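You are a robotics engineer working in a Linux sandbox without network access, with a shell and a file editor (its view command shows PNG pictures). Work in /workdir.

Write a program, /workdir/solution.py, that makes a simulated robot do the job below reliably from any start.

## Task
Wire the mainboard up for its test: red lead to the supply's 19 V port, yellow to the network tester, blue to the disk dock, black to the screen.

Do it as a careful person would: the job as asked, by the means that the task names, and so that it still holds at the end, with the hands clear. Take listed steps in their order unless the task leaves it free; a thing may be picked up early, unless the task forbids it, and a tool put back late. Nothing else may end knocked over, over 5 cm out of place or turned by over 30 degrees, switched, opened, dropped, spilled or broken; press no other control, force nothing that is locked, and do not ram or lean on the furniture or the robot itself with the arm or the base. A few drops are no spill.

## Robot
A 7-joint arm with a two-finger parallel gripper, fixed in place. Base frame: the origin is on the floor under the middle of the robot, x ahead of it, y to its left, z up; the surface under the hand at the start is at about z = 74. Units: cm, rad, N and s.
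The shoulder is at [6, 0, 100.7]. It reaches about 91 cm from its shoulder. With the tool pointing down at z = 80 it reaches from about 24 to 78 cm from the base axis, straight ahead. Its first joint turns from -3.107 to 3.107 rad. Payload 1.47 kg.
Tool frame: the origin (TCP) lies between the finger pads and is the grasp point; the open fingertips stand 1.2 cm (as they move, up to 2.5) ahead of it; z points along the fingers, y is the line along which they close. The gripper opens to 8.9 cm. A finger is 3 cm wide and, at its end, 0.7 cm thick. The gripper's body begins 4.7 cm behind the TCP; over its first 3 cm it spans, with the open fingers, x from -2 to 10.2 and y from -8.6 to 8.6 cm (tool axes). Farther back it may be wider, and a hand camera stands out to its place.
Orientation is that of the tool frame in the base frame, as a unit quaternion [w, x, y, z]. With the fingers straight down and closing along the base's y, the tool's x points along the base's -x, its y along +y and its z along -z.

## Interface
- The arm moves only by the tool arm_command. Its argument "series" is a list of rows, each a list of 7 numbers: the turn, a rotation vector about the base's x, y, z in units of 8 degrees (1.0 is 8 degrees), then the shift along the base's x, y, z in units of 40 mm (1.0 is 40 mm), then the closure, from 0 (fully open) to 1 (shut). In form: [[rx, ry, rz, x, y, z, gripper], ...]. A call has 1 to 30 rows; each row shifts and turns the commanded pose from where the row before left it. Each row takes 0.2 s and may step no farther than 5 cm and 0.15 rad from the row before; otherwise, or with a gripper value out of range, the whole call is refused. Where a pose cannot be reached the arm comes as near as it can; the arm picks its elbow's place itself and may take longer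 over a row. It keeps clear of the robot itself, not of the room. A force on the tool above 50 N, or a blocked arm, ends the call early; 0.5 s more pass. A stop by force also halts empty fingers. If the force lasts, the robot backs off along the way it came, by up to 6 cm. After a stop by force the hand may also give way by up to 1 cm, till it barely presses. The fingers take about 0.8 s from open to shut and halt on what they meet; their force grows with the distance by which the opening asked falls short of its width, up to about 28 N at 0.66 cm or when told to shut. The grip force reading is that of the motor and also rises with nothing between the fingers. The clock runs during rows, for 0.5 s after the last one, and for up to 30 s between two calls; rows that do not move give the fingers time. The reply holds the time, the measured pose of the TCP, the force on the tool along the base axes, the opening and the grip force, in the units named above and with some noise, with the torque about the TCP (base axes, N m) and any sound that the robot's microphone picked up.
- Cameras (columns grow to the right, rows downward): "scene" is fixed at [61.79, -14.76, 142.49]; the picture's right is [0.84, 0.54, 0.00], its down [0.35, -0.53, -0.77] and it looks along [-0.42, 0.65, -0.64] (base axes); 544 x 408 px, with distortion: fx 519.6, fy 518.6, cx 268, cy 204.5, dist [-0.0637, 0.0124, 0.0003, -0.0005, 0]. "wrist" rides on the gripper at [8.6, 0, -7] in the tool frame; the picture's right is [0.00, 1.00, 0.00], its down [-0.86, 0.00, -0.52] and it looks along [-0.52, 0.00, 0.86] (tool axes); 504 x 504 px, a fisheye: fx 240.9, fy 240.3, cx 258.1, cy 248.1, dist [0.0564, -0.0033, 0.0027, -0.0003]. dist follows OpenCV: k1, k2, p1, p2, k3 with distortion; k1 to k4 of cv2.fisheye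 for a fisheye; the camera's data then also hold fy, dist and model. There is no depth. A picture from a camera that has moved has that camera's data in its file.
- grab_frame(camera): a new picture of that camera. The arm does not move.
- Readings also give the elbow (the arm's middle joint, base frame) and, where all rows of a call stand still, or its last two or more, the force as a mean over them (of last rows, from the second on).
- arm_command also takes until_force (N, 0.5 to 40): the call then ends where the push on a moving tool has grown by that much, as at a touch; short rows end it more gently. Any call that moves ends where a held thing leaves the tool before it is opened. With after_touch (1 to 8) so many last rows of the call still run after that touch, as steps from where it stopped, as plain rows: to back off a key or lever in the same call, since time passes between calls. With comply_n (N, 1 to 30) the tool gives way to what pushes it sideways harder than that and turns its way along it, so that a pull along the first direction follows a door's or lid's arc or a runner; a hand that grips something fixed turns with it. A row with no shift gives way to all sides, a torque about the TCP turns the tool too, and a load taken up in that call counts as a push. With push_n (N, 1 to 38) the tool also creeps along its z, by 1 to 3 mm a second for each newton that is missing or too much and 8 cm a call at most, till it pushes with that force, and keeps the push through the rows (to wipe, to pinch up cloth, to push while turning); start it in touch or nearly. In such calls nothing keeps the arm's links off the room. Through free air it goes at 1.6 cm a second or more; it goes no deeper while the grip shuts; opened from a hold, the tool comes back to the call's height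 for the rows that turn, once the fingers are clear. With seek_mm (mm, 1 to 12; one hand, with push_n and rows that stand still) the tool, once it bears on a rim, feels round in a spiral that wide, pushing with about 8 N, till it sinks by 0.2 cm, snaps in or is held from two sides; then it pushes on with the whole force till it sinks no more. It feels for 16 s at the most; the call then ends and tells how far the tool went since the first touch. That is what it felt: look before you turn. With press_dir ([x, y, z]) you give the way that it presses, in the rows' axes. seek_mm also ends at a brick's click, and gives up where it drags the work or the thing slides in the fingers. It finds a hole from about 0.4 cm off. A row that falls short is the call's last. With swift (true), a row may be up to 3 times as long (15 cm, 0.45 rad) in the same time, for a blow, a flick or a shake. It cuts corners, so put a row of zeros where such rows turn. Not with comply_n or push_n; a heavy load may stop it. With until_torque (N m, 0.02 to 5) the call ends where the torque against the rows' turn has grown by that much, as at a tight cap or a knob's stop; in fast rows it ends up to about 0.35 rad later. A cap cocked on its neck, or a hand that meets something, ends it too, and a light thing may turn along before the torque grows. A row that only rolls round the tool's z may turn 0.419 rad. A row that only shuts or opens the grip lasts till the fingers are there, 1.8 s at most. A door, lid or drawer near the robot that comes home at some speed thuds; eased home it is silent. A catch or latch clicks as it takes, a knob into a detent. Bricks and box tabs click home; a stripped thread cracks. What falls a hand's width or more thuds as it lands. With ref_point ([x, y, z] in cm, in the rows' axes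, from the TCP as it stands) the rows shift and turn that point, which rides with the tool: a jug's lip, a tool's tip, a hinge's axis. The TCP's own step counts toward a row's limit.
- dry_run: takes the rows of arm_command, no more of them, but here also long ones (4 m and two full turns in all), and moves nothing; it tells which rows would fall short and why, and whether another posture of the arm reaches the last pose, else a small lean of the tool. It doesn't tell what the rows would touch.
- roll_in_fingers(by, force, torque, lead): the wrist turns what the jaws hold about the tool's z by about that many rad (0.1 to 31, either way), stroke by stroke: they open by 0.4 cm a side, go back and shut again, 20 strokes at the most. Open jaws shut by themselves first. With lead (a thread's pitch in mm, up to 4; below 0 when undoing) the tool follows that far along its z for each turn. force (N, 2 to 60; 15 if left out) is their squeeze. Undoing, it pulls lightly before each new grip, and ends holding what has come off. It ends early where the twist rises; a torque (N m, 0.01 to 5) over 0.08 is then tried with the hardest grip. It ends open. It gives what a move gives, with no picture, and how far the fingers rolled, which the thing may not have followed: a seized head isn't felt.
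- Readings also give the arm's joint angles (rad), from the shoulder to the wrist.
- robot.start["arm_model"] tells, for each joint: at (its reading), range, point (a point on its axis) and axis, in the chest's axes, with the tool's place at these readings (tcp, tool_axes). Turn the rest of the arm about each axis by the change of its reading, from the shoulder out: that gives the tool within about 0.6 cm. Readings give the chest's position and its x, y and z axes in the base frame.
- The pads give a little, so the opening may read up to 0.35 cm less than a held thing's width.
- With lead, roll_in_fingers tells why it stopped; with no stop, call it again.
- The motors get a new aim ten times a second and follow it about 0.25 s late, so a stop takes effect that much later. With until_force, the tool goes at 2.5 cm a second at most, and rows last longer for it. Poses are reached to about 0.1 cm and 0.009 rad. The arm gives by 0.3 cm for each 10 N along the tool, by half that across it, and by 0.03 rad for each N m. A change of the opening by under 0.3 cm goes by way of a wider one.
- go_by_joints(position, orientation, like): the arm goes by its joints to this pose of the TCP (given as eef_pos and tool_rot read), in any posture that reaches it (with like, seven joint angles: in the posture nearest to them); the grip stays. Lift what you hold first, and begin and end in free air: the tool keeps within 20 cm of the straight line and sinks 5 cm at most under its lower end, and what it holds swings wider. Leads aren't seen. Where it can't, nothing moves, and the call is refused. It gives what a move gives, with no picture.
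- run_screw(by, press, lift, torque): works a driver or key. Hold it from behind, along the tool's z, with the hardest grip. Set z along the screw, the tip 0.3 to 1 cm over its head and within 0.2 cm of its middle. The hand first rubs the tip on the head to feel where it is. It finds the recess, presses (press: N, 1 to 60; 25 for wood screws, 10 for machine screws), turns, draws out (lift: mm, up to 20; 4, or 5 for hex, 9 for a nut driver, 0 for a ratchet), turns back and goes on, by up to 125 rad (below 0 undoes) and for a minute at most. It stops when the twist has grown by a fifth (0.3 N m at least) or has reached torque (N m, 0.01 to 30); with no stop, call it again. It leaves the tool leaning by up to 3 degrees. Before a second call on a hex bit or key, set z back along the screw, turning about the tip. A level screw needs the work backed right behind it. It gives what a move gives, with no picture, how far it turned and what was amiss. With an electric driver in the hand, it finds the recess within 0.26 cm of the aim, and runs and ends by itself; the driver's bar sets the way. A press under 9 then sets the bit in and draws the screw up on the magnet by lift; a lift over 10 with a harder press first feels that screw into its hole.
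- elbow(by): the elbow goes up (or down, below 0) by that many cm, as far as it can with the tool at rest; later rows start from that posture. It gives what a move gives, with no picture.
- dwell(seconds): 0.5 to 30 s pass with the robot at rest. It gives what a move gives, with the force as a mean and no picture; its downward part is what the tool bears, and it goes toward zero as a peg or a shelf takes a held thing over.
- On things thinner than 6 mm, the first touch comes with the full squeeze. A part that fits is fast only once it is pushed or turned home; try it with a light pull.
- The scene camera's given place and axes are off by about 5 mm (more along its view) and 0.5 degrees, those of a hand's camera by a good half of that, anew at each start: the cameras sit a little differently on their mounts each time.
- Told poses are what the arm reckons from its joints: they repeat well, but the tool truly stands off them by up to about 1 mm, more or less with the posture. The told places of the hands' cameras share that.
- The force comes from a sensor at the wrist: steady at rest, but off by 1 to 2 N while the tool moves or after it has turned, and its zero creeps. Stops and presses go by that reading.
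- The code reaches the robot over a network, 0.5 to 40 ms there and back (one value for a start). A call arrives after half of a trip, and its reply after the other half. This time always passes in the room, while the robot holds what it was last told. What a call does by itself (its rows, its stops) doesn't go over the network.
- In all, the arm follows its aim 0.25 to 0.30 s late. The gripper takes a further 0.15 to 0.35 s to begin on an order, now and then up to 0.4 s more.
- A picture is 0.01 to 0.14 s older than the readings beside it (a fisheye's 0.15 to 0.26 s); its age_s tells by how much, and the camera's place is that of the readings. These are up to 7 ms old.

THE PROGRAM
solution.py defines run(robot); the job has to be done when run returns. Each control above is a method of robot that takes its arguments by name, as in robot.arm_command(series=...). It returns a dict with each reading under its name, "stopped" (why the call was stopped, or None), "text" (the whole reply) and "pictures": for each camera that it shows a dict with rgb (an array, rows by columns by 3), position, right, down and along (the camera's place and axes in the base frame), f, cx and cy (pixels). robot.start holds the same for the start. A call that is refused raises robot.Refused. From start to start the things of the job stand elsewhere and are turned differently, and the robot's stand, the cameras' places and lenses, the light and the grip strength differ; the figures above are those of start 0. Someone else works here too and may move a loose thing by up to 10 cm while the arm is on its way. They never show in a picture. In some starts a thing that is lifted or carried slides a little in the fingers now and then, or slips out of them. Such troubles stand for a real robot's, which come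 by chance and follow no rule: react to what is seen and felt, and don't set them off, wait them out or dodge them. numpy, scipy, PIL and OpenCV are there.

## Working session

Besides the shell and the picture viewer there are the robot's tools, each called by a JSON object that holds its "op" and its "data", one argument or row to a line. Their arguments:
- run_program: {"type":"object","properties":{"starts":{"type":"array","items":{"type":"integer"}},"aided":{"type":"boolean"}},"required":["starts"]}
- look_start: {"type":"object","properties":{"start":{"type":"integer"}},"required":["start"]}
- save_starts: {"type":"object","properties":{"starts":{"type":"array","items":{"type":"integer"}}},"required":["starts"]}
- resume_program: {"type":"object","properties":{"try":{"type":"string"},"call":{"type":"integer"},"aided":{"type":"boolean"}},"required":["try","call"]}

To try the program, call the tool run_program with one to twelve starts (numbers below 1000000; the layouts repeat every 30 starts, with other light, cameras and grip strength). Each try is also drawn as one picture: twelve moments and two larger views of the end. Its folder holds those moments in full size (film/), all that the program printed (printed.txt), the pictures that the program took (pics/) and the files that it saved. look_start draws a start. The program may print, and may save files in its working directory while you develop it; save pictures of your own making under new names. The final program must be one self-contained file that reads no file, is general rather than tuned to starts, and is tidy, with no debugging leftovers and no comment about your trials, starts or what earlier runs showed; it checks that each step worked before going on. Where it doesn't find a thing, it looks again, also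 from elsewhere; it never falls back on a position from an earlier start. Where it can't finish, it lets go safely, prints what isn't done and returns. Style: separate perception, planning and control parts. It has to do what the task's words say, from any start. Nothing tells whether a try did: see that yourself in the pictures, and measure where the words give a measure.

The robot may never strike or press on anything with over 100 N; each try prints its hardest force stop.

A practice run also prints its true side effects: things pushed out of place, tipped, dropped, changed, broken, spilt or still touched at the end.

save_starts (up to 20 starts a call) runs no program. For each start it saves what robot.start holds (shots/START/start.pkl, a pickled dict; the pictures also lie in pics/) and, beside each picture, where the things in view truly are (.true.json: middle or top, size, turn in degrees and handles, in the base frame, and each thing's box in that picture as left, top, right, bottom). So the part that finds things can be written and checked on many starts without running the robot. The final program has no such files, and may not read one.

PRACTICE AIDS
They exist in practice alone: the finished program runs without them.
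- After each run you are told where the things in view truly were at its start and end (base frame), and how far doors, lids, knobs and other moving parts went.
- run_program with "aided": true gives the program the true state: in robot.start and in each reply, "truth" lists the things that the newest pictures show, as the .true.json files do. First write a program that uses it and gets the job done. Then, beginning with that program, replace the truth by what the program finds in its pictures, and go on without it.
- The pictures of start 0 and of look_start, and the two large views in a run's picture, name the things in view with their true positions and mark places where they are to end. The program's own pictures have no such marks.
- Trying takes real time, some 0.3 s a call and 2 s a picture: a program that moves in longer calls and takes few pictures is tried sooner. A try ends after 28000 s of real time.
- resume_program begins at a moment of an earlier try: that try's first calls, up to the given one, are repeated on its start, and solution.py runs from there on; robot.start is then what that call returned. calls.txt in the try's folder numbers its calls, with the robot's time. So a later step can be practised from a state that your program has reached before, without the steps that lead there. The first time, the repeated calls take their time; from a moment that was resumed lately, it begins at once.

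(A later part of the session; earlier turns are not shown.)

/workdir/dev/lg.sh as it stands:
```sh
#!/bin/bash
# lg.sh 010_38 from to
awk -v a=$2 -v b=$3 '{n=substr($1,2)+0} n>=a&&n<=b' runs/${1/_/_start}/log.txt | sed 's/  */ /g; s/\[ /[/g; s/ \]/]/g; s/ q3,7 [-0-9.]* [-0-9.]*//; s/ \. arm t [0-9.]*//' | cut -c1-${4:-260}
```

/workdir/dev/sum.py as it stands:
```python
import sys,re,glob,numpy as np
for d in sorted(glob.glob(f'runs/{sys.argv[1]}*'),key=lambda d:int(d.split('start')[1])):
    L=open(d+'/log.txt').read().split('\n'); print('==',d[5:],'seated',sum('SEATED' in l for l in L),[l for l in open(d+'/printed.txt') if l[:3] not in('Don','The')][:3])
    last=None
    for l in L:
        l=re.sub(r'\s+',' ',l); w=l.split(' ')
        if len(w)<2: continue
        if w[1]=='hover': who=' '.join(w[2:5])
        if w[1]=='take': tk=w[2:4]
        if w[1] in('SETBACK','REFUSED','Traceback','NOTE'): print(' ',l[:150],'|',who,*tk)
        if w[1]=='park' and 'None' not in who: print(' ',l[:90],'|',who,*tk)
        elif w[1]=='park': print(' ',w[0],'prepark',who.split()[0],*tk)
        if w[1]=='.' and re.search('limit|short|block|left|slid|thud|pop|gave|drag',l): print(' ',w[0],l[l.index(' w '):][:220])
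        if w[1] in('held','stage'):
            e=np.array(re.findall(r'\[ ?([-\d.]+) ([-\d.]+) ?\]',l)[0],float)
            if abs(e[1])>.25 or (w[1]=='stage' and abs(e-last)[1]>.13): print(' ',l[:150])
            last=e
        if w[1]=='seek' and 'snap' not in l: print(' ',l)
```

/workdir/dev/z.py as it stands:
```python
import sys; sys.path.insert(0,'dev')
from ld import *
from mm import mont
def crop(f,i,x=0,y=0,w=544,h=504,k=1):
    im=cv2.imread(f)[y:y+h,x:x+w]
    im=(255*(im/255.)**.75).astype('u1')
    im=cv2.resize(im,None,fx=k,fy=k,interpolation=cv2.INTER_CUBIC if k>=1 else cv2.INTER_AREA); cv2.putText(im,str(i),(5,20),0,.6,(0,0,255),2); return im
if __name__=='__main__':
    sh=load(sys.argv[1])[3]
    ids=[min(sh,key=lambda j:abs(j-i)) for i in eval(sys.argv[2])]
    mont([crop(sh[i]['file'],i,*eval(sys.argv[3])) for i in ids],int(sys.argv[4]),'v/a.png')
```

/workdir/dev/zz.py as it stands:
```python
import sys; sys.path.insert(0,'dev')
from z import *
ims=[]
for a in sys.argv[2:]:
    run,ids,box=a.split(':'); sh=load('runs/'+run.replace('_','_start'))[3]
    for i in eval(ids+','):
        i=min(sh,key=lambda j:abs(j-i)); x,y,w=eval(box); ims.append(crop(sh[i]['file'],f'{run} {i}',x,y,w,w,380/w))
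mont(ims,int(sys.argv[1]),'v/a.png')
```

View /workdir/v/a.png

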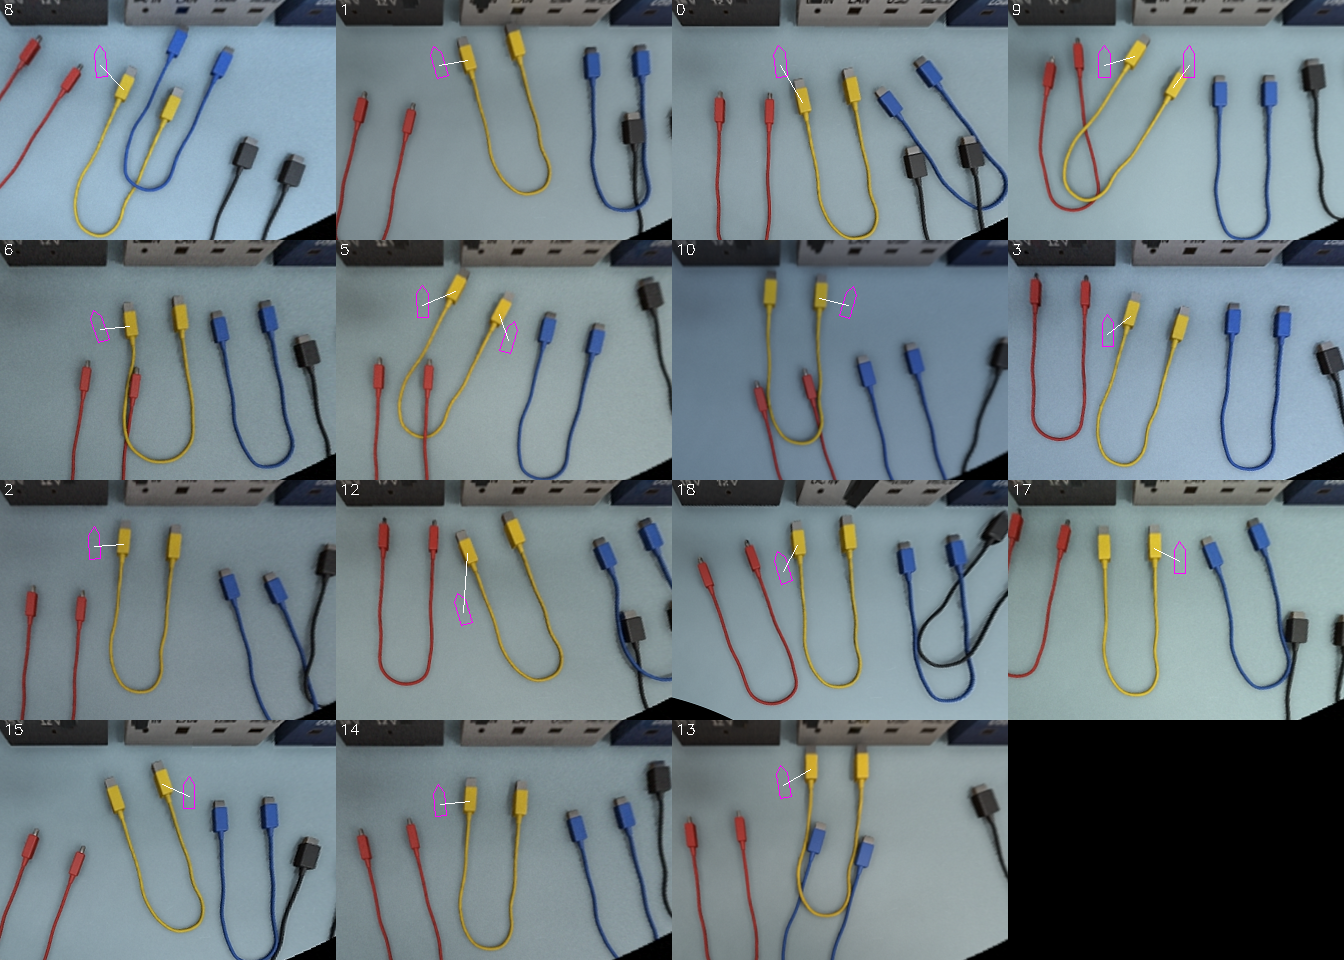

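{"op": "run_program", "data": {
  "starts": [90,128,92,95,96,99,100,102,103,108]
}}

```text
start 90: the program ran to its end; ended at 475 s after 314 calls; force stops 0; side effects: none; picture: runs/014_start90/film.png
truly, at the start (base frame, cm): red lead middle [14.6, 46.2, 74.3]; red plug middle [20.3, 56.0, 74.5], turned -46.0 degrees; red plug middle [24.6, 51.5, 74.5], turned -46.0 degrees; yellow lead middle [25.1, 38.6, 74.3]; yellow plug middle [28.5, 49.6, 74.6], turned -33.0 degrees; yellow plug middle [33.7, 46.3, 74.6], turned -33.0 degrees; blue lead middle [37.6, 30.3, 74.2]; blue plug middle [36.0, 41.5, 74.4], turned -8.0 degrees; blue plug middle [42.1, 40.7, 74.4], turned -8.0 degrees; black lead middle [29.5, 22.8, 74.3]; black plug middle [32.7, 33.8, 74.5], turned -33.0 degrees; black plug middle [38.6, 29.8, 74.6], turned -35.0 degrees
truly, at the end (base frame, cm): red lead middle [22.6, 52.1, 75.3]; red plug middle [24.9, 64.5, 76.4], turned -45.0 degrees; red plug middle [35.2, 54.3, 76.6], turned -45.0 degrees; yellow lead middle [27.1, 49.7, 76.7]; yellow plug middle [32.2, 61.0, 81.4], turned -45.0 degrees; yellow plug middle [38.3, 51.4, 76.6], turned -45.0 degrees; blue lead middle [37.6, 36.8, 75.3]; blue plug middle [41.1, 48.3, 76.6], turned -45.0 degrees; blue plug middle [49.1, 40.4, 76.4], turned -45.0 degrees; black lead middle [43.8, 33.3, 76.8]; black plug middle [44.1, 45.3, 76.6], turned -45.0 degrees; black plug middle [55.3, 37.7, 81.2], turned -45.0 degrees; red tape gun middle [8.0, 70.1, 76.9], turned 55.0 degrees; hinge box middle [8.0, 90.7, 75.2], turned 45.0 degrees; brown carton right wall middle [-8.3, 80.8, 74.4], turned to 2.0 degrees (shut 90.0, open 0.0); brown carton right top flap middle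 [-2.6, 86.5, 74.4], turned to -0.0 degrees (shut 90.0, open 0.0)
truly, parts that move: brown carton right top flap turns from 90 (shut) to 0 (open) degrees: -0 at the start, -0 to -0 on the way, -0 at the end; brown carton right wall turns from 90 (shut) to 0 (open) degrees: 2 at the start, 2 to 2 on the way, 2 at the end; brown carton right bottom flap turns from 90 (shut) to 0 (open) degrees: -0 at the start, -0 to -0 on the way, -0 at the end; brown carton back top flap turns from 90 (shut) to 0 (open) degrees: 0 at the start, 0 to 0 on the way, 0 at the end
The black lead: the fingers missed the cable.
Done: the red lead joins board DC IN and supply left.
Done: the yellow lead joins board LAN and tester LAN.
Done: the blue lead joins board USB and dock USB.
Done: the black lead joins board VIDEO and screen VIDEO.

start 128: the program ran to its end; ended at 521 s after 338 calls; force stops 0; side effects: none; picture: runs/014_start128/film.png
truly, at the start (base frame, cm): red lead middle [17.2, 61.1, 74.3]; red plug middle [27.4, 66.2, 74.5], turned -79.0 degrees; red plug middle [28.5, 60.1, 74.5], turned -79.0 degrees; yellow lead middle [23.4, 47.9, 74.3]; yellow plug middle [32.6, 54.8, 74.6], turned -69.0 degrees; yellow plug middle [34.9, 49.0, 74.6], turned -69.0 degrees; blue lead middle [31.9, 47.4, 74.3]; blue plug middle [41.1, 54.1, 74.4], turned -70.0 degrees; blue plug middle [43.2, 48.2, 74.4], turned -70.0 degrees; black lead middle [28.6, 30.7, 74.2]; black plug middle [37.3, 38.0, 74.5], turned -66.0 degrees; black plug middle [39.8, 32.4, 74.5], turned -66.0 degrees
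truly, at the end (base frame, cm): red lead middle [27.9, 54.4, 75.4]; red plug middle [28.5, 68.1, 76.4], turned -45.0 degrees; red plug middle [38.7, 57.8, 76.5], turned -45.0 degrees; yellow lead middle [30.1, 54.3, 76.8]; yellow plug middle [35.8, 64.6, 81.4], turned -45.0 degrees; yellow plug middle [41.8, 55.0, 76.6], turned -45.0 degrees; blue lead middle [41.2, 40.2, 75.3]; blue plug middle [44.6, 51.8, 76.5], turned -44.0 degrees; blue plug middle [52.6, 44.0, 76.4], turned -45.0 degrees; black lead middle [47.7, 36.7, 76.7]; black plug middle [47.6, 48.9, 76.6], turned -45.0 degrees; black plug middle [58.8, 41.2, 81.2], turned -45.0 degrees; red tape gun middle [11.5, 73.6, 76.9], turned 55.0 degrees; hinge box middle [11.5, 94.3, 75.2], turned 45.0 degrees; brown carton right wall middle [-4.7, 84.3, 74.4], turned to 2.0 degrees (shut 90.0, open 0.0); brown carton right top flap middle [0.9, 90.0, 74.4], turned to -0.0 degrees (shut 90.0, open 0.0)
truly, parts that move: brown carton right wall turns from 90 (shut) to 0 (open) degrees: 2 at the start, 2 to 2 on the way, 2 at the end; brown carton right top flap turns from 90 (shut) to 0 (open) degrees: -0 at the start, -0 to -0 on the way, -0 at the end; brown carton right bottom flap turns from 90 (shut) to 0 (open) degrees: -0 at the start, -0 to -0 on the way, -0 at the end; brown carton back top flap turns from 90 (shut) to 0 (open) degrees: 0 at the start, 0 to 0 on the way, 0 at the end
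The black lead: something is in the fingers' way.
Done: the red lead joins board DC IN and supply left.
Done: the yellow lead joins board LAN and tester LAN.
Done: the blue lead joins board USB and dock USB.
Done: the black lead joins board VIDEO and screen VIDEO.

start 92: the program ran to its end; ended at 458 s after 297 calls; force stops 0; side effects: none; picture: runs/014_start92/film.png
truly, at the start (base frame, cm): red lead middle [11.2, 39.7, 74.3]; red plug middle [17.6, 49.1, 74.5], turned -51.0 degrees; red plug middle [21.5, 44.3, 74.5], turned -50.0 degrees; yellow lead middle [24.7, 37.0, 74.3]; yellow plug middle [31.2, 46.5, 74.6], turned -50.0 degrees; yellow plug middle [35.2, 41.7, 74.6], turned -50.0 degrees; blue lead middle [33.6, 21.3, 74.4]; blue plug middle [36.7, 33.1, 74.4], turned -27.0 degrees; blue plug middle [40.4, 28.7, 74.4], turned -20.0 degrees; black lead middle [40.7, 18.0, 74.4]; black plug middle [47.4, 26.5, 74.5], turned -56.0 degrees; black plug middle [51.7, 22.1, 74.5], turned -56.0 degrees; red tape gun middle [8.0, 63.0, 76.9], turned 55.0 degrees
truly, at the end (base frame, cm): red lead middle [22.7, 44.9, 75.3]; red plug middle [24.9, 57.5, 76.4], turned -45.0 degrees; red plug middle [35.2, 47.2, 76.6], turned -45.0 degrees; yellow lead middle [26.8, 43.0, 76.8]; yellow plug middle [32.2, 54.0, 81.4], turned -45.0 degrees; yellow plug middle [38.3, 44.4, 76.6], turned -45.0 degrees; blue lead middle [37.4, 29.8, 75.5]; blue plug middle [41.1, 41.3, 76.6], turned -45.0 degrees; blue plug middle [49.0, 33.3, 76.4], turned -45.0 degrees; black lead middle [43.4, 26.5, 76.7]; black plug middle [44.1, 38.3, 76.5], turned -45.0 degrees; black plug middle [55.2, 30.7, 81.2], turned -45.0 degrees; red tape gun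 middle [8.0, 63.0, 76.9], turned 55.0 degrees; hinge box middle [8.0, 83.7, 75.2], turned 45.0 degrees; brown carton right wall middle [-8.3, 73.7, 74.4], turned to 2.0 degrees (shut 90.0, open 0.0); brown carton right top flap middle [-2.6, 79.4, 74.4], turned to -0.0 degrees (shut 90.0, open 0.0)
truly, parts that move: brown carton right wall turns from 90 (shut) to 0 (open) degrees: 2 at the start, 2 to 2 on the way, 2 at the end; brown carton right bottom flap turns from 90 (shut) to 0 (open) degrees: -0 at the start, -0 to -0 on the way, -0 at the end; brown carton right top flap turns from 90 (shut) to 0 (open) degrees: -0 at the start, -0 to -0 on the way, -0 at the end; brown carton back bottom flap turns from 90 (shut) to 0 (open) degrees: 0 at the start, 0 to 0 on the way, 0 at the end
Done: the red lead joins board DC IN and supply left.
Done: the yellow lead joins board LAN and tester LAN.
Done: the blue lead joins board USB and dock USB.
Done: the black lead joins board VIDEO and screen VIDEO.

start 95: the program ran to its end; ended at 492 s after 322 calls; force stops 0; side effects: none; picture: runs/014_start95/film.png
truly, at the start (base frame, cm): red lead middle [11.8, 37.4, 74.3]; red plug middle [17.6, 47.0, 74.5], turned -47.0 degrees; red plug middle [21.9, 42.6, 74.6], turned -49.0 degrees; yellow lead middle [22.5, 41.7, 74.3]; yellow plug middle [32.1, 48.0, 74.6], turned -73.0 degrees; yellow plug middle [34.0, 42.1, 74.6], turned -73.0 degrees; blue lead middle [28.8, 27.9, 74.2]; blue plug middle [36.5, 36.3, 74.4], turned -58.0 degrees; blue plug middle [39.7, 31.0, 74.4], turned -58.0 degrees; black lead middle [45.6, 19.3, 74.3]; black plug middle [48.6, 30.2, 74.5], turned -31.0 degrees; black plug middle [53.9, 26.9, 74.5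], turned -31.0 degrees; red tape gun middle [8.0, 63.0, 76.9], turned 55.0 degrees; brown carton right wall middle [-8.3, 73.7, 74.4], turned to 2.0 degrees (shut 90.0, open 0.0); brown carton right bottom flap middle [-13.9, 68.1, 74.4], turned to -0.0 degrees (shut 90.0, open 0.0); brown carton right top flap middle [-2.6, 79.4, 74.4], turned to -0.0 degrees (shut 90.0, open 0.0)
truly, at the end (base frame, cm): red lead middle [22.6, 45.0, 75.3]; red plug middle [24.9, 57.5, 76.4], turned -45.0 degrees; red plug middle [35.2, 47.2, 76.6], turned -45.0 degrees; yellow lead middle [27.1, 42.6, 76.7]; yellow plug middle [32.2, 54.0, 81.4], turned -45.0 degrees; yellow plug middle [38.3, 44.4, 76.6], turned -45.0 degrees; blue lead middle [37.6, 29.7, 75.3]; blue plug middle [41.1, 41.3, 76.6], turned -45.0 degrees; blue plug middle [49.0, 33.3, 76.4], turned -45.0 degrees; black lead middle [43.3, 26.6, 76.8]; black plug middle [44.1, 38.3, 76.6], turned -45.0 degrees; black plug middle [55.3, 30.6, 81.2], turned -45.0 degrees; red tape gun middle [8.0, 63.0, 76.9], turned 55.0 degrees; hinge box middle [8.0, 83.7, 75.2], turned 45.0 degrees; brown carton right wall middle [-8.3, 73.7, 74.4], turned to 2.0 degrees (shut 90.0, open 0.0); brown carton right top flap middle [-2.6, 79.4, 74.4], turned to -0.0 degrees (shut 90.0, open 0.0)
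truly, parts that move: brown carton right wall turns from 90 (shut) to 0 (open) degrees: 2 at the start, 2 to 2 on the way, 2 at the end; brown carton right bottom flap turns from 90 (shut) to 0 (open) degrees: -0 at the start, -0 to -0 on the way, -0 at the end; brown carton right top flap turns from 90 (shut) to 0 (open) degrees: -0 at the start, -0 to -0 on the way, -0 at the end
Done: the red lead joins board DC IN and supply left.
Done: the yellow lead joins board LAN and tester LAN.
Done: the blue lead joins board USB and dock USB.
Done: the black lead joins board VIDEO and screen VIDEO.

start 96: the program ran to its end; ended at 455 s after 313 calls; force stops 0; side effects: none; picture: runs/014_start96/film.png
truly, at the start (base frame, cm): red lead middle [17.9, 37.5, 74.3]; red plug middle [24.7, 46.5, 74.5], turned -53.0 degrees; red plug middle [28.4, 41.6, 74.5], turned -53.0 degrees; yellow lead middle [28.7, 37.4, 74.4]; yellow plug middle [33.5, 47.5, 74.6], turned -38.0 degrees; yellow plug middle [38.4, 43.7, 74.6], turned -38.0 degrees; blue lead middle [37.6, 28.2, 74.2]; blue plug middle [41.0, 39.0, 74.4], turned -33.0 degrees; blue plug middle [46.2, 35.6, 74.4], turned -33.0 degrees; black lead middle [43.7, 18.2, 74.3]; black plug middle [46.5, 29.1, 74.5], turned -30.0 degrees; black plug middle [51.8, 26.0, 74.5], turned -30.0 degrees; red tape gun middle [11.5, 66.5, 76.9], turned 55.0 degrees
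truly, at the end (base frame, cm): red lead middle [26.4, 48.3, 75.1]; red plug middle [28.5, 61.0, 76.3], turned -44.0 degrees; red plug middle [38.7, 50.7, 76.6], turned -45.0 degrees; yellow lead middle [30.3, 46.5, 77.0]; yellow plug middle [35.7, 57.5, 81.4], turned -45.0 degrees; yellow plug middle [41.8, 47.9, 76.5], turned -45.0 degrees; blue lead middle [41.1, 33.3, 75.3]; blue plug middle [44.7, 44.8, 76.6], turned -45.0 degrees; blue plug middle [52.6, 36.9, 76.4], turned -45.0 degrees; black lead middle [47.0, 30.0, 76.7]; black plug middle [47.6, 41.8, 76.6], turned -45.0 degrees; black plug middle [58.8, 34.2, 81.2], turned -45.0 degrees; red tape gun middle [11.5, 66.5, 76.9], turned 55.0 degrees; hinge box middle [11.5, 87.2, 75.2], turned 45.0 degrees; brown carton right wall middle [-4.7, 77.3, 74.4], turned to 2.0 degrees (shut 90.0, open 0.0); brown carton right top flap middle [0.9, 82.9, 74.4], turned to -0.0 degrees (shut 90.0, open 0.0)
truly, parts that move: brown carton right wall turns from 90 (shut) to 0 (open) degrees: 2 at the start, 2 to 2 on the way, 2 at the end; brown carton right bottom flap turns from 90 (shut) to 0 (open) degrees: -0 at the start, -0 to -0 on the way, -0 at the end; brown carton right top flap turns from 90 (shut) to 0 (open) degrees: -0 at the start, -0 to -0 on the way, -0 at the end
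Done: the red lead joins board DC IN and supply left.
Done: the yellow lead joins board LAN and tester LAN.
Done: the blue lead joins board USB and dock USB.
Done: the black lead joins board VIDEO and screen VIDEO.

start 99: the program ran to its end; ended at 486 s after 331 calls; force stops 0; side effects: none; picture: runs/014_start99/film.png
truly, at the start (base frame, cm): red lead middle [28.2, 47.6, 74.3]; red plug middle [33.4, 56.0, 74.5], turned -55.0 degrees; red plug middle [37.6, 55.1, 74.5], turned -41.0 degrees; yellow lead middle [32.3, 45.0, 74.5]; yellow plug middle [42.8, 50.3, 74.6], turned -78.0 degrees; yellow plug middle [43.6, 44.1, 74.6], turned -76.0 degrees; blue lead middle [41.3, 29.4, 74.2]; blue plug middle [46.8, 39.4, 74.4], turned -45.0 degrees; blue plug middle [51.2, 35.0, 74.4], turned -45.0 degrees; black lead middle [52.2, 22.1, 74.3]; black plug middle [56.5, 32.5, 74.5], turned -38.0 degrees; black plug middle [61.4, 28.7, 74.5], turned -38.0 degrees
truly, at the end (base frame, cm): red lead middle [33.2, 48.5, 75.3]; red plug middle [35.5, 61.0, 76.4], turned -45.0 degrees; red plug middle [45.8, 50.8, 76.6], turned -45.0 degrees; yellow lead middle [37.6, 46.2, 76.7]; yellow plug middle [42.8, 57.5, 81.3], turned -45.0 degrees; yellow plug middle [48.9, 47.9, 76.6], turned -45.0 degrees; blue lead middle [50.3, 32.1, 75.5]; blue plug middle [51.7, 44.8, 76.6], turned -45.0 degrees; blue plug middle [59.7, 36.9, 76.4], turned -45.0 degrees; black lead middle [53.4, 30.6, 76.7]; black plug middle [54.7, 41.8, 76.6], turned -45.0 degrees; black plug middle [65.9, 34.2, 81.2], turned -45.0 degrees; red tape gun middle [18.6, 66.5, 76.9], turned 55.0 degrees; hinge box middle [18.6, 87.2, 75.2], turned 45.0 degrees; brown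 carton right wall middle [2.4, 77.3, 74.4], turned to 2.0 degrees (shut 90.0, open 0.0); brown carton right top flap middle [8.0, 82.9, 74.4], turned to -0.0 degrees (shut 90.0, open 0.0)
truly, parts that move: brown carton right wall turns from 90 (shut) to 0 (open) degrees: 2 at the start, 2 to 2 on the way, 2 at the end; brown carton right top flap turns from 90 (shut) to 0 (open) degrees: -0 at the start, -0 to -0 on the way, -0 at the end
Done: the red lead joins board DC IN and supply left.
Done: the yellow lead joins board LAN and tester LAN.
Done: the blue lead joins board USB and dock USB.
Done: the black lead joins board VIDEO and screen VIDEO.

start 100: the program ran to its end; ended at 524 s after 338 calls; force stops 0; side effects: none; picture: runs/014_start100/film.png
truly, at the start (base frame, cm): red lead middle [27.3, 33.6, 74.2]; red plug middle [30.2, 44.6, 74.5], turned -31.0 degrees; red plug middle [35.5, 41.4, 74.5], turned -31.0 degrees; yellow lead middle [34.6, 43.0, 74.4]; yellow plug middle [40.4, 53.1, 74.6], turned -49.0 degrees; yellow plug middle [44.5, 48.5, 74.6], turned -49.0 degrees; blue lead middle [38.9, 26.4, 74.2]; blue plug middle [41.7, 37.4, 74.4], turned -30.0 degrees; blue plug middle [47.1, 34.3, 74.4], turned -30.0 degrees; black lead middle [47.2, 19.1, 74.3]; black plug middle [55.3, 26.9, 74.5], turned -62.0 degrees; black plug middle [58.2, 21.4, 74.5], turned -62.0 degrees; red tape gun middle [18.6, 66.5, 76.9], turned 55.0 degrees
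truly, at the end (base frame, cm): red lead middle [33.4, 48.4, 75.2]; red plug middle [35.5, 61.0, 76.4], turned -45.0 degrees; red plug middle [45.8, 50.8, 76.6], turned -45.0 degrees; yellow lead middle [37.8, 46.0, 76.9]; yellow plug middle [42.8, 57.5, 81.4], turned -45.0 degrees; yellow plug middle [48.9, 47.9, 76.6], turned -45.0 degrees; blue lead middle [48.0, 33.5, 75.2]; blue plug middle [51.7, 44.8, 76.6], turned -45.0 degrees; blue plug middle [59.6, 36.9, 76.4], turned -45.0 degrees; black lead middle [53.9, 30.0, 77.0]; black plug middle [54.7, 41.8, 76.6], turned -45.0 degrees; black plug middle [65.9, 34.2, 81.2], turned -45.0 degrees; red tape gun middle [18.6, 66.5, 76.9], turned 55.0 degrees; hinge box middle [18.6, 87.2, 75.2], turned 45.0 degrees; brown carton right wall middle [2.3, 77.3, 74.4], turned to 2.0 degrees (shut 90.0, open 0.0); brown carton right top flap middle [8.0, 82.9, 74.4], turned to -0.0 degrees (shut 90.0, open 0.0)
truly, parts that move: brown carton right wall turns from 90 (shut) to 0 (open) degrees: 2 at the start, 2 to 2 on the way, 2 at the end; brown carton right bottom flap turns from 90 (shut) to 0 (open) degrees: -0 at the start, -0 to -0 on the way, -0 at the end; brown carton back top flap turns from 90 (shut) to 0 (open) degrees: 0 at the start, 0 to 0 on the way, 0 at the end; brown carton right top flap turns from 90 (shut) to 0 (open) degrees: -0 at the start, -0 to -0 on the way, -0 at the end
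Done: the red lead joins board DC IN and supply left.
Done: the yellow lead joins board LAN and tester LAN.
Done: the blue lead joins board USB and dock USB.
Done: the black lead joins board VIDEO and screen VIDEO.

start 102: the program ran to its end; ended at 598 s after 397 calls; force stops 0; side effects: none; picture: runs/014_start102/film.png
truly, at the start (base frame, cm): red lead middle [26.1, 44.0, 74.3]; red plug middle [32.0, 53.7, 74.5], turned -48.0 degrees; red plug middle [36.2, 49.1, 74.5], turned -48.0 degrees; yellow lead middle [36.6, 33.6, 74.3]; yellow plug middle [38.1, 45.0, 74.6], turned -23.0 degrees; yellow plug middle [43.8, 42.6, 74.6], turned -23.0 degrees; blue lead middle [48.3, 21.6, 74.5]; blue plug middle [49.9, 32.4, 74.4], turned -22.0 degrees; blue plug middle [55.6, 30.0, 74.4], turned -22.0 degrees; black lead middle [42.5, 12.7, 74.3]; black plug middle [45.7, 23.6, 74.5], turned -32.0 degrees; black plug middle [51.0, 20.2, 74.5], turned -32.0 degrees; red tape gun middle [15.1, 63.0, 76.9], turned 55.0 degrees; brown carton right bottom flap middle [-6.9, 68.1, 74.4], turned to -0.0 degrees (shut 90.0, open 0.0)
truly, at the end (base frame, cm): red lead middle [29.8, 44.9, 75.2]; red plug middle [32.0, 57.5, 76.4], turned -45.0 degrees; red plug middle [42.3, 47.2, 76.6], turned -45.0 degrees; yellow lead middle [34.0, 42.7, 77.0]; yellow plug middle [39.3, 54.0, 81.4], turned -45.0 degrees; yellow plug middle [45.4, 44.4, 76.6], turned -45.0 degrees; blue lead middle [44.4, 30.2, 75.3]; blue plug middle [48.2, 41.2, 76.6], turned -45.0 degrees; blue plug middle [56.1, 33.3, 76.4], turned -45.0 degrees; black lead middle [50.6, 26.4, 76.7]; black plug middle [51.2, 38.3, 76.6], turned -45.0 degrees; black plug middle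 [62.3, 30.6, 81.2], turned -45.0 degrees; red tape gun middle [15.1, 63.0, 76.9], turned 55.0 degrees; hinge box middle [15.1, 83.7, 75.2], turned 45.0 degrees; brown carton right wall middle [-1.2, 73.7, 74.4], turned to 2.0 degrees (shut 90.0, open 0.0); brown carton right top flap middle [4.5, 79.4, 74.4], turned to -0.0 degrees (shut 90.0, open 0.0)
truly, parts that move: brown carton right bottom flap turns from 90 (shut) to 0 (open) degrees: -0 at the start, -0 to -0 on the way, -0 at the end; brown carton right top flap turns from 90 (shut) to 0 (open) degrees: -0 at the start, -0 to -0 on the way, -0 at the end; brown carton right wall turns from 90 (shut) to 0 (open) degrees: 2 at the start, 2 to 2 on the way, 2 at the end; brown carton back top flap turns from 90 (shut) to 0 (open) degrees: 0 at the start, 0 to 0 on the way, 0 at the end
The red lead: something is in the fingers' way.
The red lead: something is in the fingers' way.
The black lead: something is in the fingers' way.
Done: the red lead joins board DC IN and supply left.
Done: the yellow lead joins board LAN and tester LAN.
Done: the blue lead joins board USB and dock USB.
Done: the black lead joins board VIDEO and screen VIDEO.

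start 103: the program ran to its end; ended at 505 s after 343 calls; force stops 0; side effects: none; picture: runs/014_start103/film.png
truly, at the start (base frame, cm): red lead middle [6.0, 47.6, 74.3]; red plug middle [10.3, 58.1, 74.5], turned -38.0 degrees; red plug middle [15.1, 54.2, 74.5], turned -38.0 degrees; yellow lead middle [20.6, 44.1, 74.4]; yellow plug middle [26.7, 53.5, 74.6], turned -44.0 degrees; yellow plug middle [31.1, 49.2, 74.6], turned -44.0 degrees; blue lead middle [12.7, 38.6, 74.2]; blue plug middle [20.8, 46.6, 74.4], turned -61.0 degrees; blue plug middle [23.7, 41.1, 74.4], turned -61.0 degrees; black lead middle [37.2, 23.8, 74.3]; black plug middle [38.9, 35.0, 74.5], turned -24.0 degrees; black plug middle [44.5, 32.5, 74.5], turned -24.0 degrees
truly, at the end (base frame, cm): red lead middle [15.6, 52.1, 75.3]; red plug middle [17.9, 64.5, 76.4], turned -45.0 degrees; red plug middle [28.1, 54.3, 76.6], turned -45.0 degrees; yellow lead middle [19.6, 50.3, 76.8]; yellow plug middle [25.1, 61.0, 81.4], turned -45.0 degrees; yellow plug middle [31.2, 51.4, 76.6], turned -45.0 degrees; blue lead middle [32.0, 37.4, 75.5]; blue plug middle [42.0, 40.4, 76.4], turned -45.0 degrees; blue plug middle [34.1, 48.3, 76.6], turned -45.0 degrees; black lead middle [36.4, 33.5, 76.8]; black plug middle [37.0, 45.4, 76.6], turned -45.0 degrees; black plug middle [48.2, 37.7, 81.2], turned -45.0 degrees; red tape gun middle [0.9, 70.1, 76.9], turned 55.0 degrees; hinge box middle [0.9, 90.7, 75.2], turned 45.0 degrees; brown carton right wall middle [-15.3, 80.8, 74.4], turned to 2.0 degrees (shut 90.0, open 0.0); brown carton right top flap middle [-9.7, 86.5, 74.4], turned to -0.0 degrees (shut 90.0, open 0.0)
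truly, parts that move: brown carton right top flap turns from 90 (shut) to 0 (open) degrees: -0 at the start, -0 to -0 on the way, -0 at the end; brown carton right wall turns from 90 (shut) to 0 (open) degrees: 2 at the start, 2 to 2 on the way, 2 at the end; brown carton right bottom flap turns from 90 (shut) to 0 (open) degrees: -0 at the start, -0 to -0 on the way, -0 at the end; brown carton back top flap turns from 90 (shut) to 0 (open) degrees: 0 at the start, 0 to 0 on the way, 0 at the end
Done: the red lead joins board DC IN and supply left.
Done: the yellow lead joins board LAN and tester LAN.
Done: the blue lead joins board USB and dock USB.
Done: the black lead joins board VIDEO and screen VIDEO.

start 108: the program ran to its end; ended at 810 s after 521 calls; force stops 0; side effects: none; picture: runs/014_start108/film.png
truly, at the start (base frame, cm): red lead middle [25.7, 33.2, 74.3]; red plug middle [27.4, 44.4, 74.5], turned -25.0 degrees; red plug middle [33.0, 41.8, 74.5], turned -25.0 degrees; yellow lead middle [33.9, 28.5, 74.3]; yellow plug middle [38.4, 39.2, 74.6], turned -39.0 degrees; yellow plug middle [43.2, 35.3, 74.6], turned -39.0 degrees; blue lead middle [42.6, 17.3, 74.3]; blue plug middle [46.4, 28.0, 74.4], turned -36.0 degrees; blue plug middle [51.5, 24.3, 74.5], turned -35.0 degrees; black lead middle [47.0, 18.0, 74.4]; black plug middle [57.1, 22.9, 74.5], turned -77.0 degrees; black plug middle [58.3, 17.1, 74.5], turned -81.0 degrees
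truly, at the end (base frame, cm): red lead middle [29.8, 37.8, 75.3]; red plug middle [32.0, 50.4, 76.4], turned -45.0 degrees; red plug middle [42.3, 40.1, 76.6], turned -45.0 degrees; yellow lead middle [33.9, 36.0, 76.8]; yellow plug middle [39.3, 46.9, 81.4], turned -45.0 degrees; yellow plug middle [45.4, 37.3, 76.6], turned -45.0 degrees; blue lead middle [44.8, 22.6, 75.3]; blue plug middle [48.2, 34.2, 76.6], turned -45.0 degrees; blue plug middle [56.1, 26.3, 76.4], turned -45.0 degrees; black lead middle [50.4, 19.5, 77.0]; black plug middle [51.2, 31.2, 76.6], turned -45.0 degrees; black plug middle [62.3, 23.6, 81.2], turned -45.0 degrees; red tape gun middle [15.1, 55.9, 76.9], turned 55.0 degrees; hinge box middle [15.1, 76.6, 75.2], turned 45.0 degrees; brown carton right wall middle [-1.2, 66.7, 74.4], turned to 2.0 degrees (shut 90.0, open 0.0); brown carton right top flap middle [4.5, 72.3, 74.4], turned to -0.0 degrees (shut 90.0, open 0.0)
truly, parts that move: brown carton right top flap turns from 90 (shut) to 0 (open) degrees: -0 at the start, -0 to -0 on the way, -0 at the end; brown carton right wall turns from 90 (shut) to 0 (open) degrees: 2 at the start, 2 to 2 on the way, 2 at the end; brown carton back top flap turns from 90 (shut) to 0 (open) degrees: 0 at the start, 0 to 0 on the way, 0 at the end; brown carton right bottom flap turns from 90 (shut) to 0 (open) degrees: -0 at the start, -0 to -0 on the way, -0 at the end; brown carton back wall turns from 90 (shut) to 0 (open) degrees: 178 at the start, 178 to 178 on the way, 178 at the end
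The blue lead: something is under the fingers.
The blue lead: something is under the fingers.
The blue lead: something is in the fingers' way.
The blue lead: something is under the fingers.
The blue lead: something is in the fingers' way.
The blue lead: something is under the fingers.
The blue lead: something is under the fingers.
The blue lead: something is in the fingers' way.
The blue lead: something is in the fingers' way.
The blue lead: something is under the fingers.
The black lead: something is under the fingers.
The black lead: something is under the fingers.
Done: the red lead joins board DC IN and supply left.
Done: the yellow lead joins board LAN and tester LAN.
Done: the blue lead joins board USB and dock USB.
Done: the black lead joins board VIDEO and screen VIDEO.
```

```bash
cd /workdir; python3 dev/sum.py 014 | cut -c1-170
```

```text
== 014_start90 seated 8 []
  [23] park [-8.284 8.017 0.607] [-3.814 10.235 0.65 ] | yellow tester LAN 0.041 1.9
  [225] SETBACK the fingers missed the cable | black board VIDEO 2.873 5.5
  [238] park [-16.749 -3.914 0.55 ] [-13.967 -6.103 0.55 ] | black board VIDEO 2.3 11.0
== 014_start92 seated 8 []
  [23] park [-3.463 8.489 0.608] [-4.601 12.07 0.65 ] | yellow tester LAN 0.067 1.9
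  [65] park [-11.544 13.053 0.55 ] [-14.944 14.055 0.55 ] | red board DC 2.047 5.5
== 014_start95 seated 8 []
  [23] park [-4.791 2.95 0.613] [-7.889 2.009 0.65 ] | yellow board LAN 0.077 1.9
  [39] park [-1.943 8.501 0.636] [-3.601 13.262 0.65 ] | yellow tester LAN 0.135 2.2
  [134] NOTE draw clear 0.993 | yellow tester LAN 0.98 1.9
  [166] park [ -2.552 -14.832 0.485] [-3.605 -9.738 0.55 ] | black board VIDEO 0.0 1.9
  [263] NOTE draw clear 0.827 | black screen VIDEO 0.0 1.9
== 014_start96 seated 8 []
  [24] park [-6.143 7.763 0.626] [-3.6 10.037 0.65 ] | yellow tester LAN 0.034 1.9
  [118] NOTE draw clear 6.958 | yellow tester LAN 2.073 8.0
  [120] park [-8.268 7.928 1.05 ] [-4.649 11.16 0.65 ] | yellow tester LAN 2.073 8.0
  [241] park [ -9.05 -10.07 0.56] [-10.098 -6.731 0.55 ] | black board VIDEO 1.752 5.5
== 014_start99 seated 8 []
  [24] park [-6.624 2.506 0.588] [-3.689 0.809 0.65 ] | yellow board LAN 0.056 1.9
  [40] park [-2.729 7.475 0.565] [-3.6 12. 0.65] | yellow tester LAN 0.065 1.9
  [163] park [ -5.254 -13.933 0.527] [-12.039 -12.405 0.55 ] | black board VIDEO 0.0 1.9
  [258] park [-11.546 -11.5 0.55 ] [-12.429 -6.47 0.55 ] | black board VIDEO 1.909 5.0
== 014_start100 seated 8 []
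  [23] park [-2.706 5.522 0.605] [-3.689 1.609 0.65 ] | yellow board LAN 0.054 1.9
  [68] park [-15.033 17.161 0.541] [-10.811 15.611 0.55 ] | red supply left 0.413 1.9
  [138] NOTE draw clear 0.355 | yellow board LAN 0.434 1.9
  [247] park [-11.917 -24.194 0.529] [ -8.482 -20.167 0.55 ] | black screen VIDEO 0.015 1.9
  [264] park [ -8.208 -20.889 0.502] [ -4.248 -20.033 0.55 ] | black screen VIDEO 0.0 1.9
== 014_start102 seated 8 []
  [24] park [-4.785 8.252 0.596] [-8. 10. 0.65] | yellow tester LAN 0.025 1.9
  [65] SETBACK something is in the fingers' way | red board DC 0.853 1.9
  [75] SETBACK something is in the fingers' way | red board DC 1.665 1.9
  [87] park [-2.864 11.901 0.55 ] [-5.806 13.84 0.55 ] | red board DC 2.076 8.5
  [103] park [-5.85 12.839 0.55 ] [-6.633 5.838 0.55 ] | red board DC 1.955 5.0
  [119] park [-6.898 5.757 0.55 ] [-10.048 7.835 0.55 ] | red board DC 1.801 6.0
  [161] NOTE draw clear 0.329 | yellow tester LAN 1.181 2.5
  [296] SETBACK something is in the fingers' way | black board VIDEO 1.875 0.3
  [308] park [-15.945 -7.3 0.56 ] [-13.84 -10.206 0.55 ] | black board VIDEO 1.9 7.0
  [324] park [-14.169 -10.048 0.56 ] [-11.88 -7.404 0.55 ] | black board VIDEO 2.2 6.0
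== 014_start103 seated 8 []
  [23] NOTE draw clear 0.615 | yellow tester LAN 0.837 1.9
  [25] park [-2.3 6.819 0.999] [-3.627 10.33 0.65 ] | yellow tester LAN 0.837 1.9
  [119] NOTE draw clear 0.778 | yellow board LAN 0.575 1.9
  [154] park [ -6.081 -14.385 0.499] [-4.489 -9.009 0.55 ] | black board VIDEO 0.0 1.9
  [214] park [-10.776 5.627 0.46 ] [-14.09 4.206 0.45 ] | blue dock USB 2.305 10.0
== 014_start108 seated 8 []
  [24] park [-3.639 8.533 0.601] [-6.889 10.591 0.65 ] | yellow tester LAN 0.051 1.9
  [149] park [ -1.945 -17.049 0.555] [-8.866 -8.71 0.55 ] | black board VIDEO 0.3 2.5
  [172] park [-7.115 -3.712 0.45 ] [-10.449 -2.56 0.45 ] | blue board USB 1.85 6.5
  [215] SETBACK something is under the fingers | blue dock USB 2.824 8.0
  [225] SETBACK something is under the fingers | blue dock USB 3.424 7.0
  [235] SETBACK something is in the fingers' way | blue dock USB 3.715 1.1
  [245] SETBACK something is under the fingers | blue dock USB 4.421 9.0
  [255] SETBACK something is in the fingers' way | blue dock USB 4.621 1.9
  [265] SETBACK something is under the fingers | blue dock USB 5.2 8.0
  [275] SETBACK something is under the fingers | blue dock USB 5.65 10.0
  [285] SETBACK something is in the fingers' way | blue dock USB 5.524 1.9
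  [295] SETBACK something is in the fingers' way | blue dock USB 6.218 1.1
  [305] SETBACK something is under the fingers | blue dock USB 6.687 7.0
  [342] SETBACK something is under the fingers | black board VIDEO 2.815 6.5
  [352] SETBACK something is under the fingers | black board VIDEO 3.251 5.5
  [364] park [-3.542 -7.654 0.55 ] [-10.433 -5.838 0.55 ] | black board VIDEO 3.748 8.0
  [445] NOTE draw clear 3.482 | blue dock USB 2.607 12.5
  [447] park [-7.888 -6.833 0.85 ] [ -8.826 -12.278 0.45 ] | blue dock USB 2.607 12.5
== 014_start128 seated 8 []
  [37] park [-6.8 7.961 0.625] [-3.608 11.773 0.65 ] | yellow tester LAN 0.079 1.9
  [105] park [-3.787 -4.267 0.418] [-3.689 -7.591 0.45 ] | blue dock USB 0.0 1.9
  [121] NOTE draw clear 0.705 | blue board USB 0.361 2.2
  [123] park [-1.813 1.325 0.805] [-3.689 -2.191 0.45 ] | blue board USB 0.361 2.2
  [271] SETBACK something is in the fingers' way | black board VIDEO 1.817 0.3
```

```bash
cd /workdir && python3 dev/zz.py 4 014_108:141,158,167,181,210,212,337,373,438,440,456,490:110,60,270
```

```text
(no output)
```

View /workdir/v/a.png

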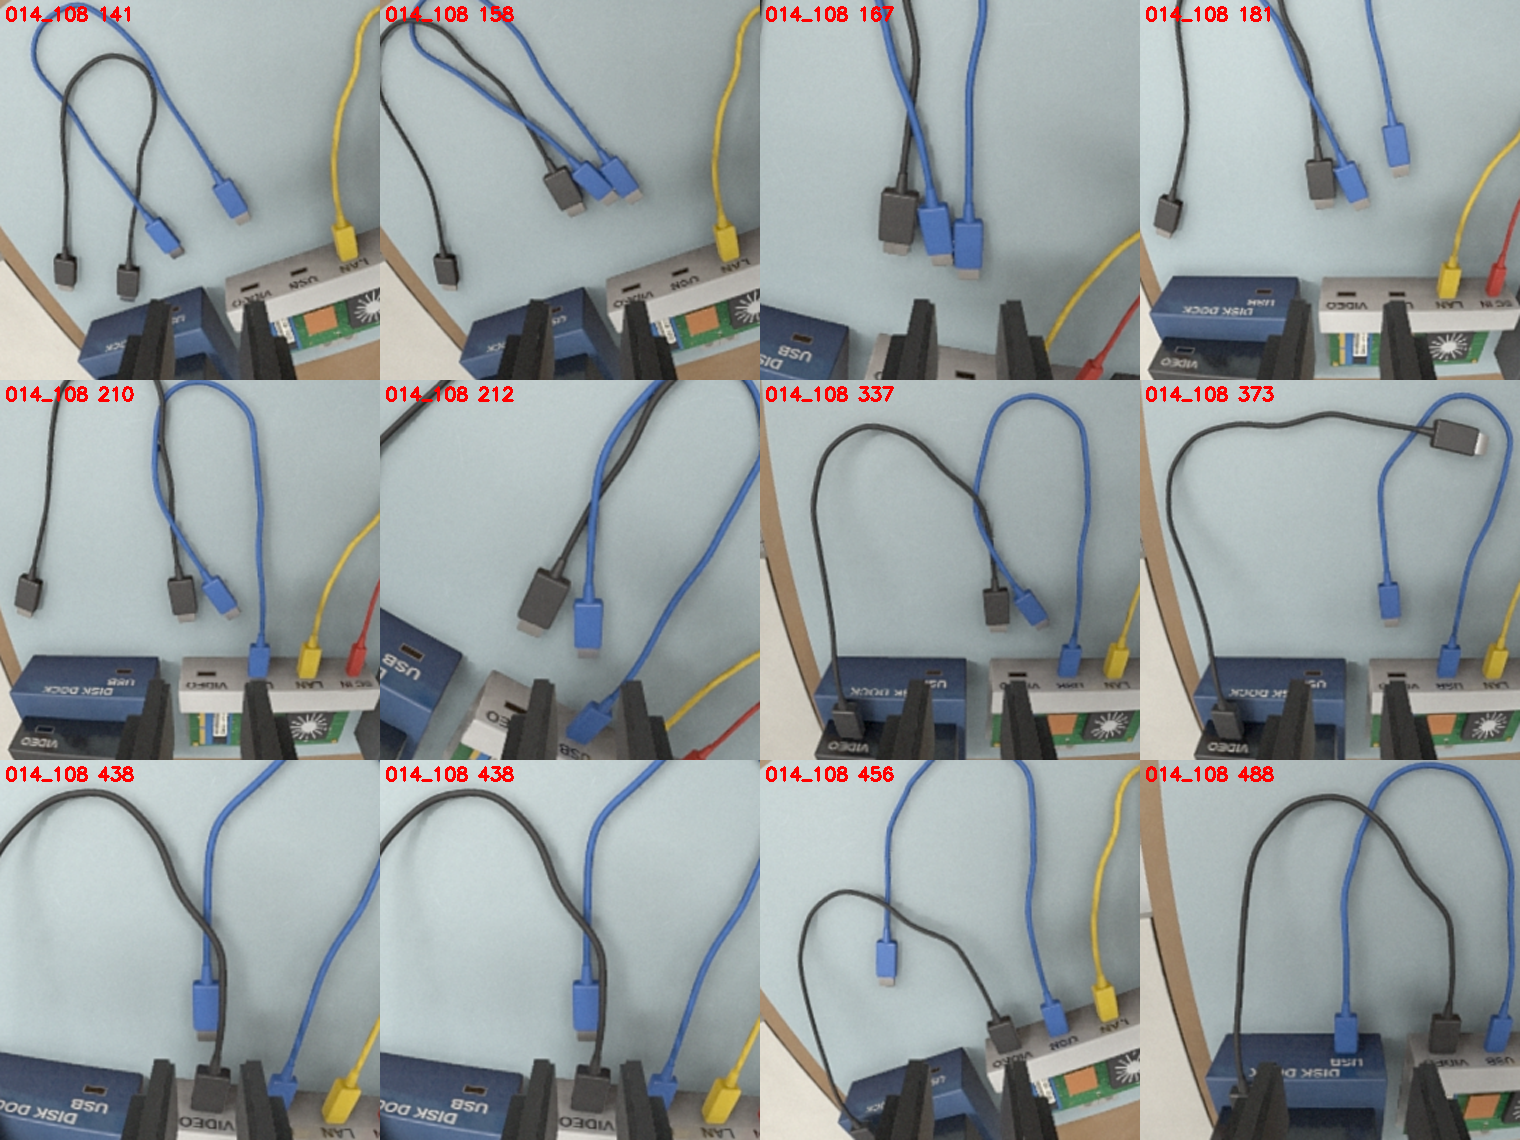

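```bash
cd /workdir && dev/lg.sh 014_108 210 216 220; dev/lg.sh 014_108 232 236 220;  dev/lg.sh 014_108 252 256 220; sed -n 205,212p runs/014_start108/calls.txt; cat dev/exp3.py | head -30
```

```text
[210] cand blue [-5.015 -4.462] 33 0.883 
[210] hover blue dock USB 2.718 7.5
[211] d [2.4 0.65 -7.35] p [53.03 -13.4 84.55] F [0.2 -0.2 -0.3] M [0.03 -0.01 0.01] w 2.21 
[212] cand blue [-4.983 -4.475] 32 0.911 
[212] close 0.911 [0.019 -0.029 0.] 
[212] take 2.824 8.0 1.4 False
[213] d [-5.23 -3.11 -0.3] p [47.76 -16.5 84.25] F [-0.3 -0. -0.] M [-0.01 0.01 0.01] w 1.39 
[214] d [0. 0. -6.4] p [47.86 -16.5 77.84] F [0.1 -0.2 0.] M [0.04 0.01 0.] w 1.39 {'until_force': 4} 
[215] d [0. 0. -1.6] p [47.86 -16.52 76.8] F [-0.3 -0. 0.8] M [0.01 0.01 -0.01] w 1.39 {'until_force': 3} stopped in row 10: force
[215] SETBACK something is under the fingers
[216] d [0.01 -0. 6.] p [47.77 -16.5 82.8] F [-0.1 -0.1 0.] M [0.01 -0.01 -0.01] w 1.39 
[232] cand blue [-4.454 -4.388] 33 0.924 
[232] close 0.924 [0.088 0.003 0.] 
[232] take 3.715 1.1 2.2 False
[233] d [0.74 0.49 0.05] p [54.19 -12.89 84.59] F [-0.2 -0. -0.] M [0.03 -0.01 0.] w 2.21 
[234] d [0. 0. -6.4] p [54.24 -12.87 78.26] F [0.1 0.3 0.3] M [-0.05 0.01 0.01] w 2.21 {'until_force': 4} 
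[235] d [0. 0. -1.6] p [54.26 -12.88 77.53] F [-0.3 -0.1 0.1] M [0.04 -0.04 -0.01] w 2.21 {'until_force': 3} stopped in row 7: force
[235] SETBACK something is in the fingers' way
[236] d [0.01 0.01 6.] p [54.26 -12.86 83.55] F [-0.1 -0.6 -0.1] M [0.09 -0.02 -0.01] w 2.21 
[252] cand blue [-4.315 -4.433] 32 0.938 
[252] close 0.938 [0.139 -0.071 0.] 
[252] take 4.621 1.9 2.2 True
[253] d [0.13 0.05 0.05] p [53.7 -13.31 84.6] F [-0.2 0.1 -0.1] M [-0.01 -0.02 0.01] w 2.21 
[254] d [0. 0. -6.4] p [53.7 -13.32 78.22] F [0.3 0. 0.1] M [-0.01 0.05 -0.01] w 2.21 {'until_force': 4} 
[255] d [0. 0. -1.6] p [53.73 -13.32 77.55] F [-0.5 -0.1 0.5] M [0.02 -0.02 0.] w 2.21 {'until_force': 3} stopped in row 7: force
[255] SETBACK something is in the fingers' way
[256] d [0.01 -0.01 6.] p [53.66 -13.3 83.52] F [-0.4 -0. -0.2] M [0.01 -0.06 0.] w 2.21 
205 328.6 s arm_command
206 330.0 s arm_command
207 330.0 s grab_frame
208 330.9 s go_by_joints
209 332.1 s arm_command
210 332.1 s grab_frame
211 335.1 s arm_command
212 335.1 s grab_frame
def run(robot):
    a=Arm(robot); a.opening=0
    d=turn(.782*Z)[:,0]
    a.grip(0,3)
    for k in range(7):
        a.shift(-.13*d,speed=1,rest=3)
    a.move(a.aim.shifted(1.5*d),speed=.8,until_force=8); a.grip(0,3)
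    for k in range(5):
        a.shift(.13*d,speed=1,rest=3)
```

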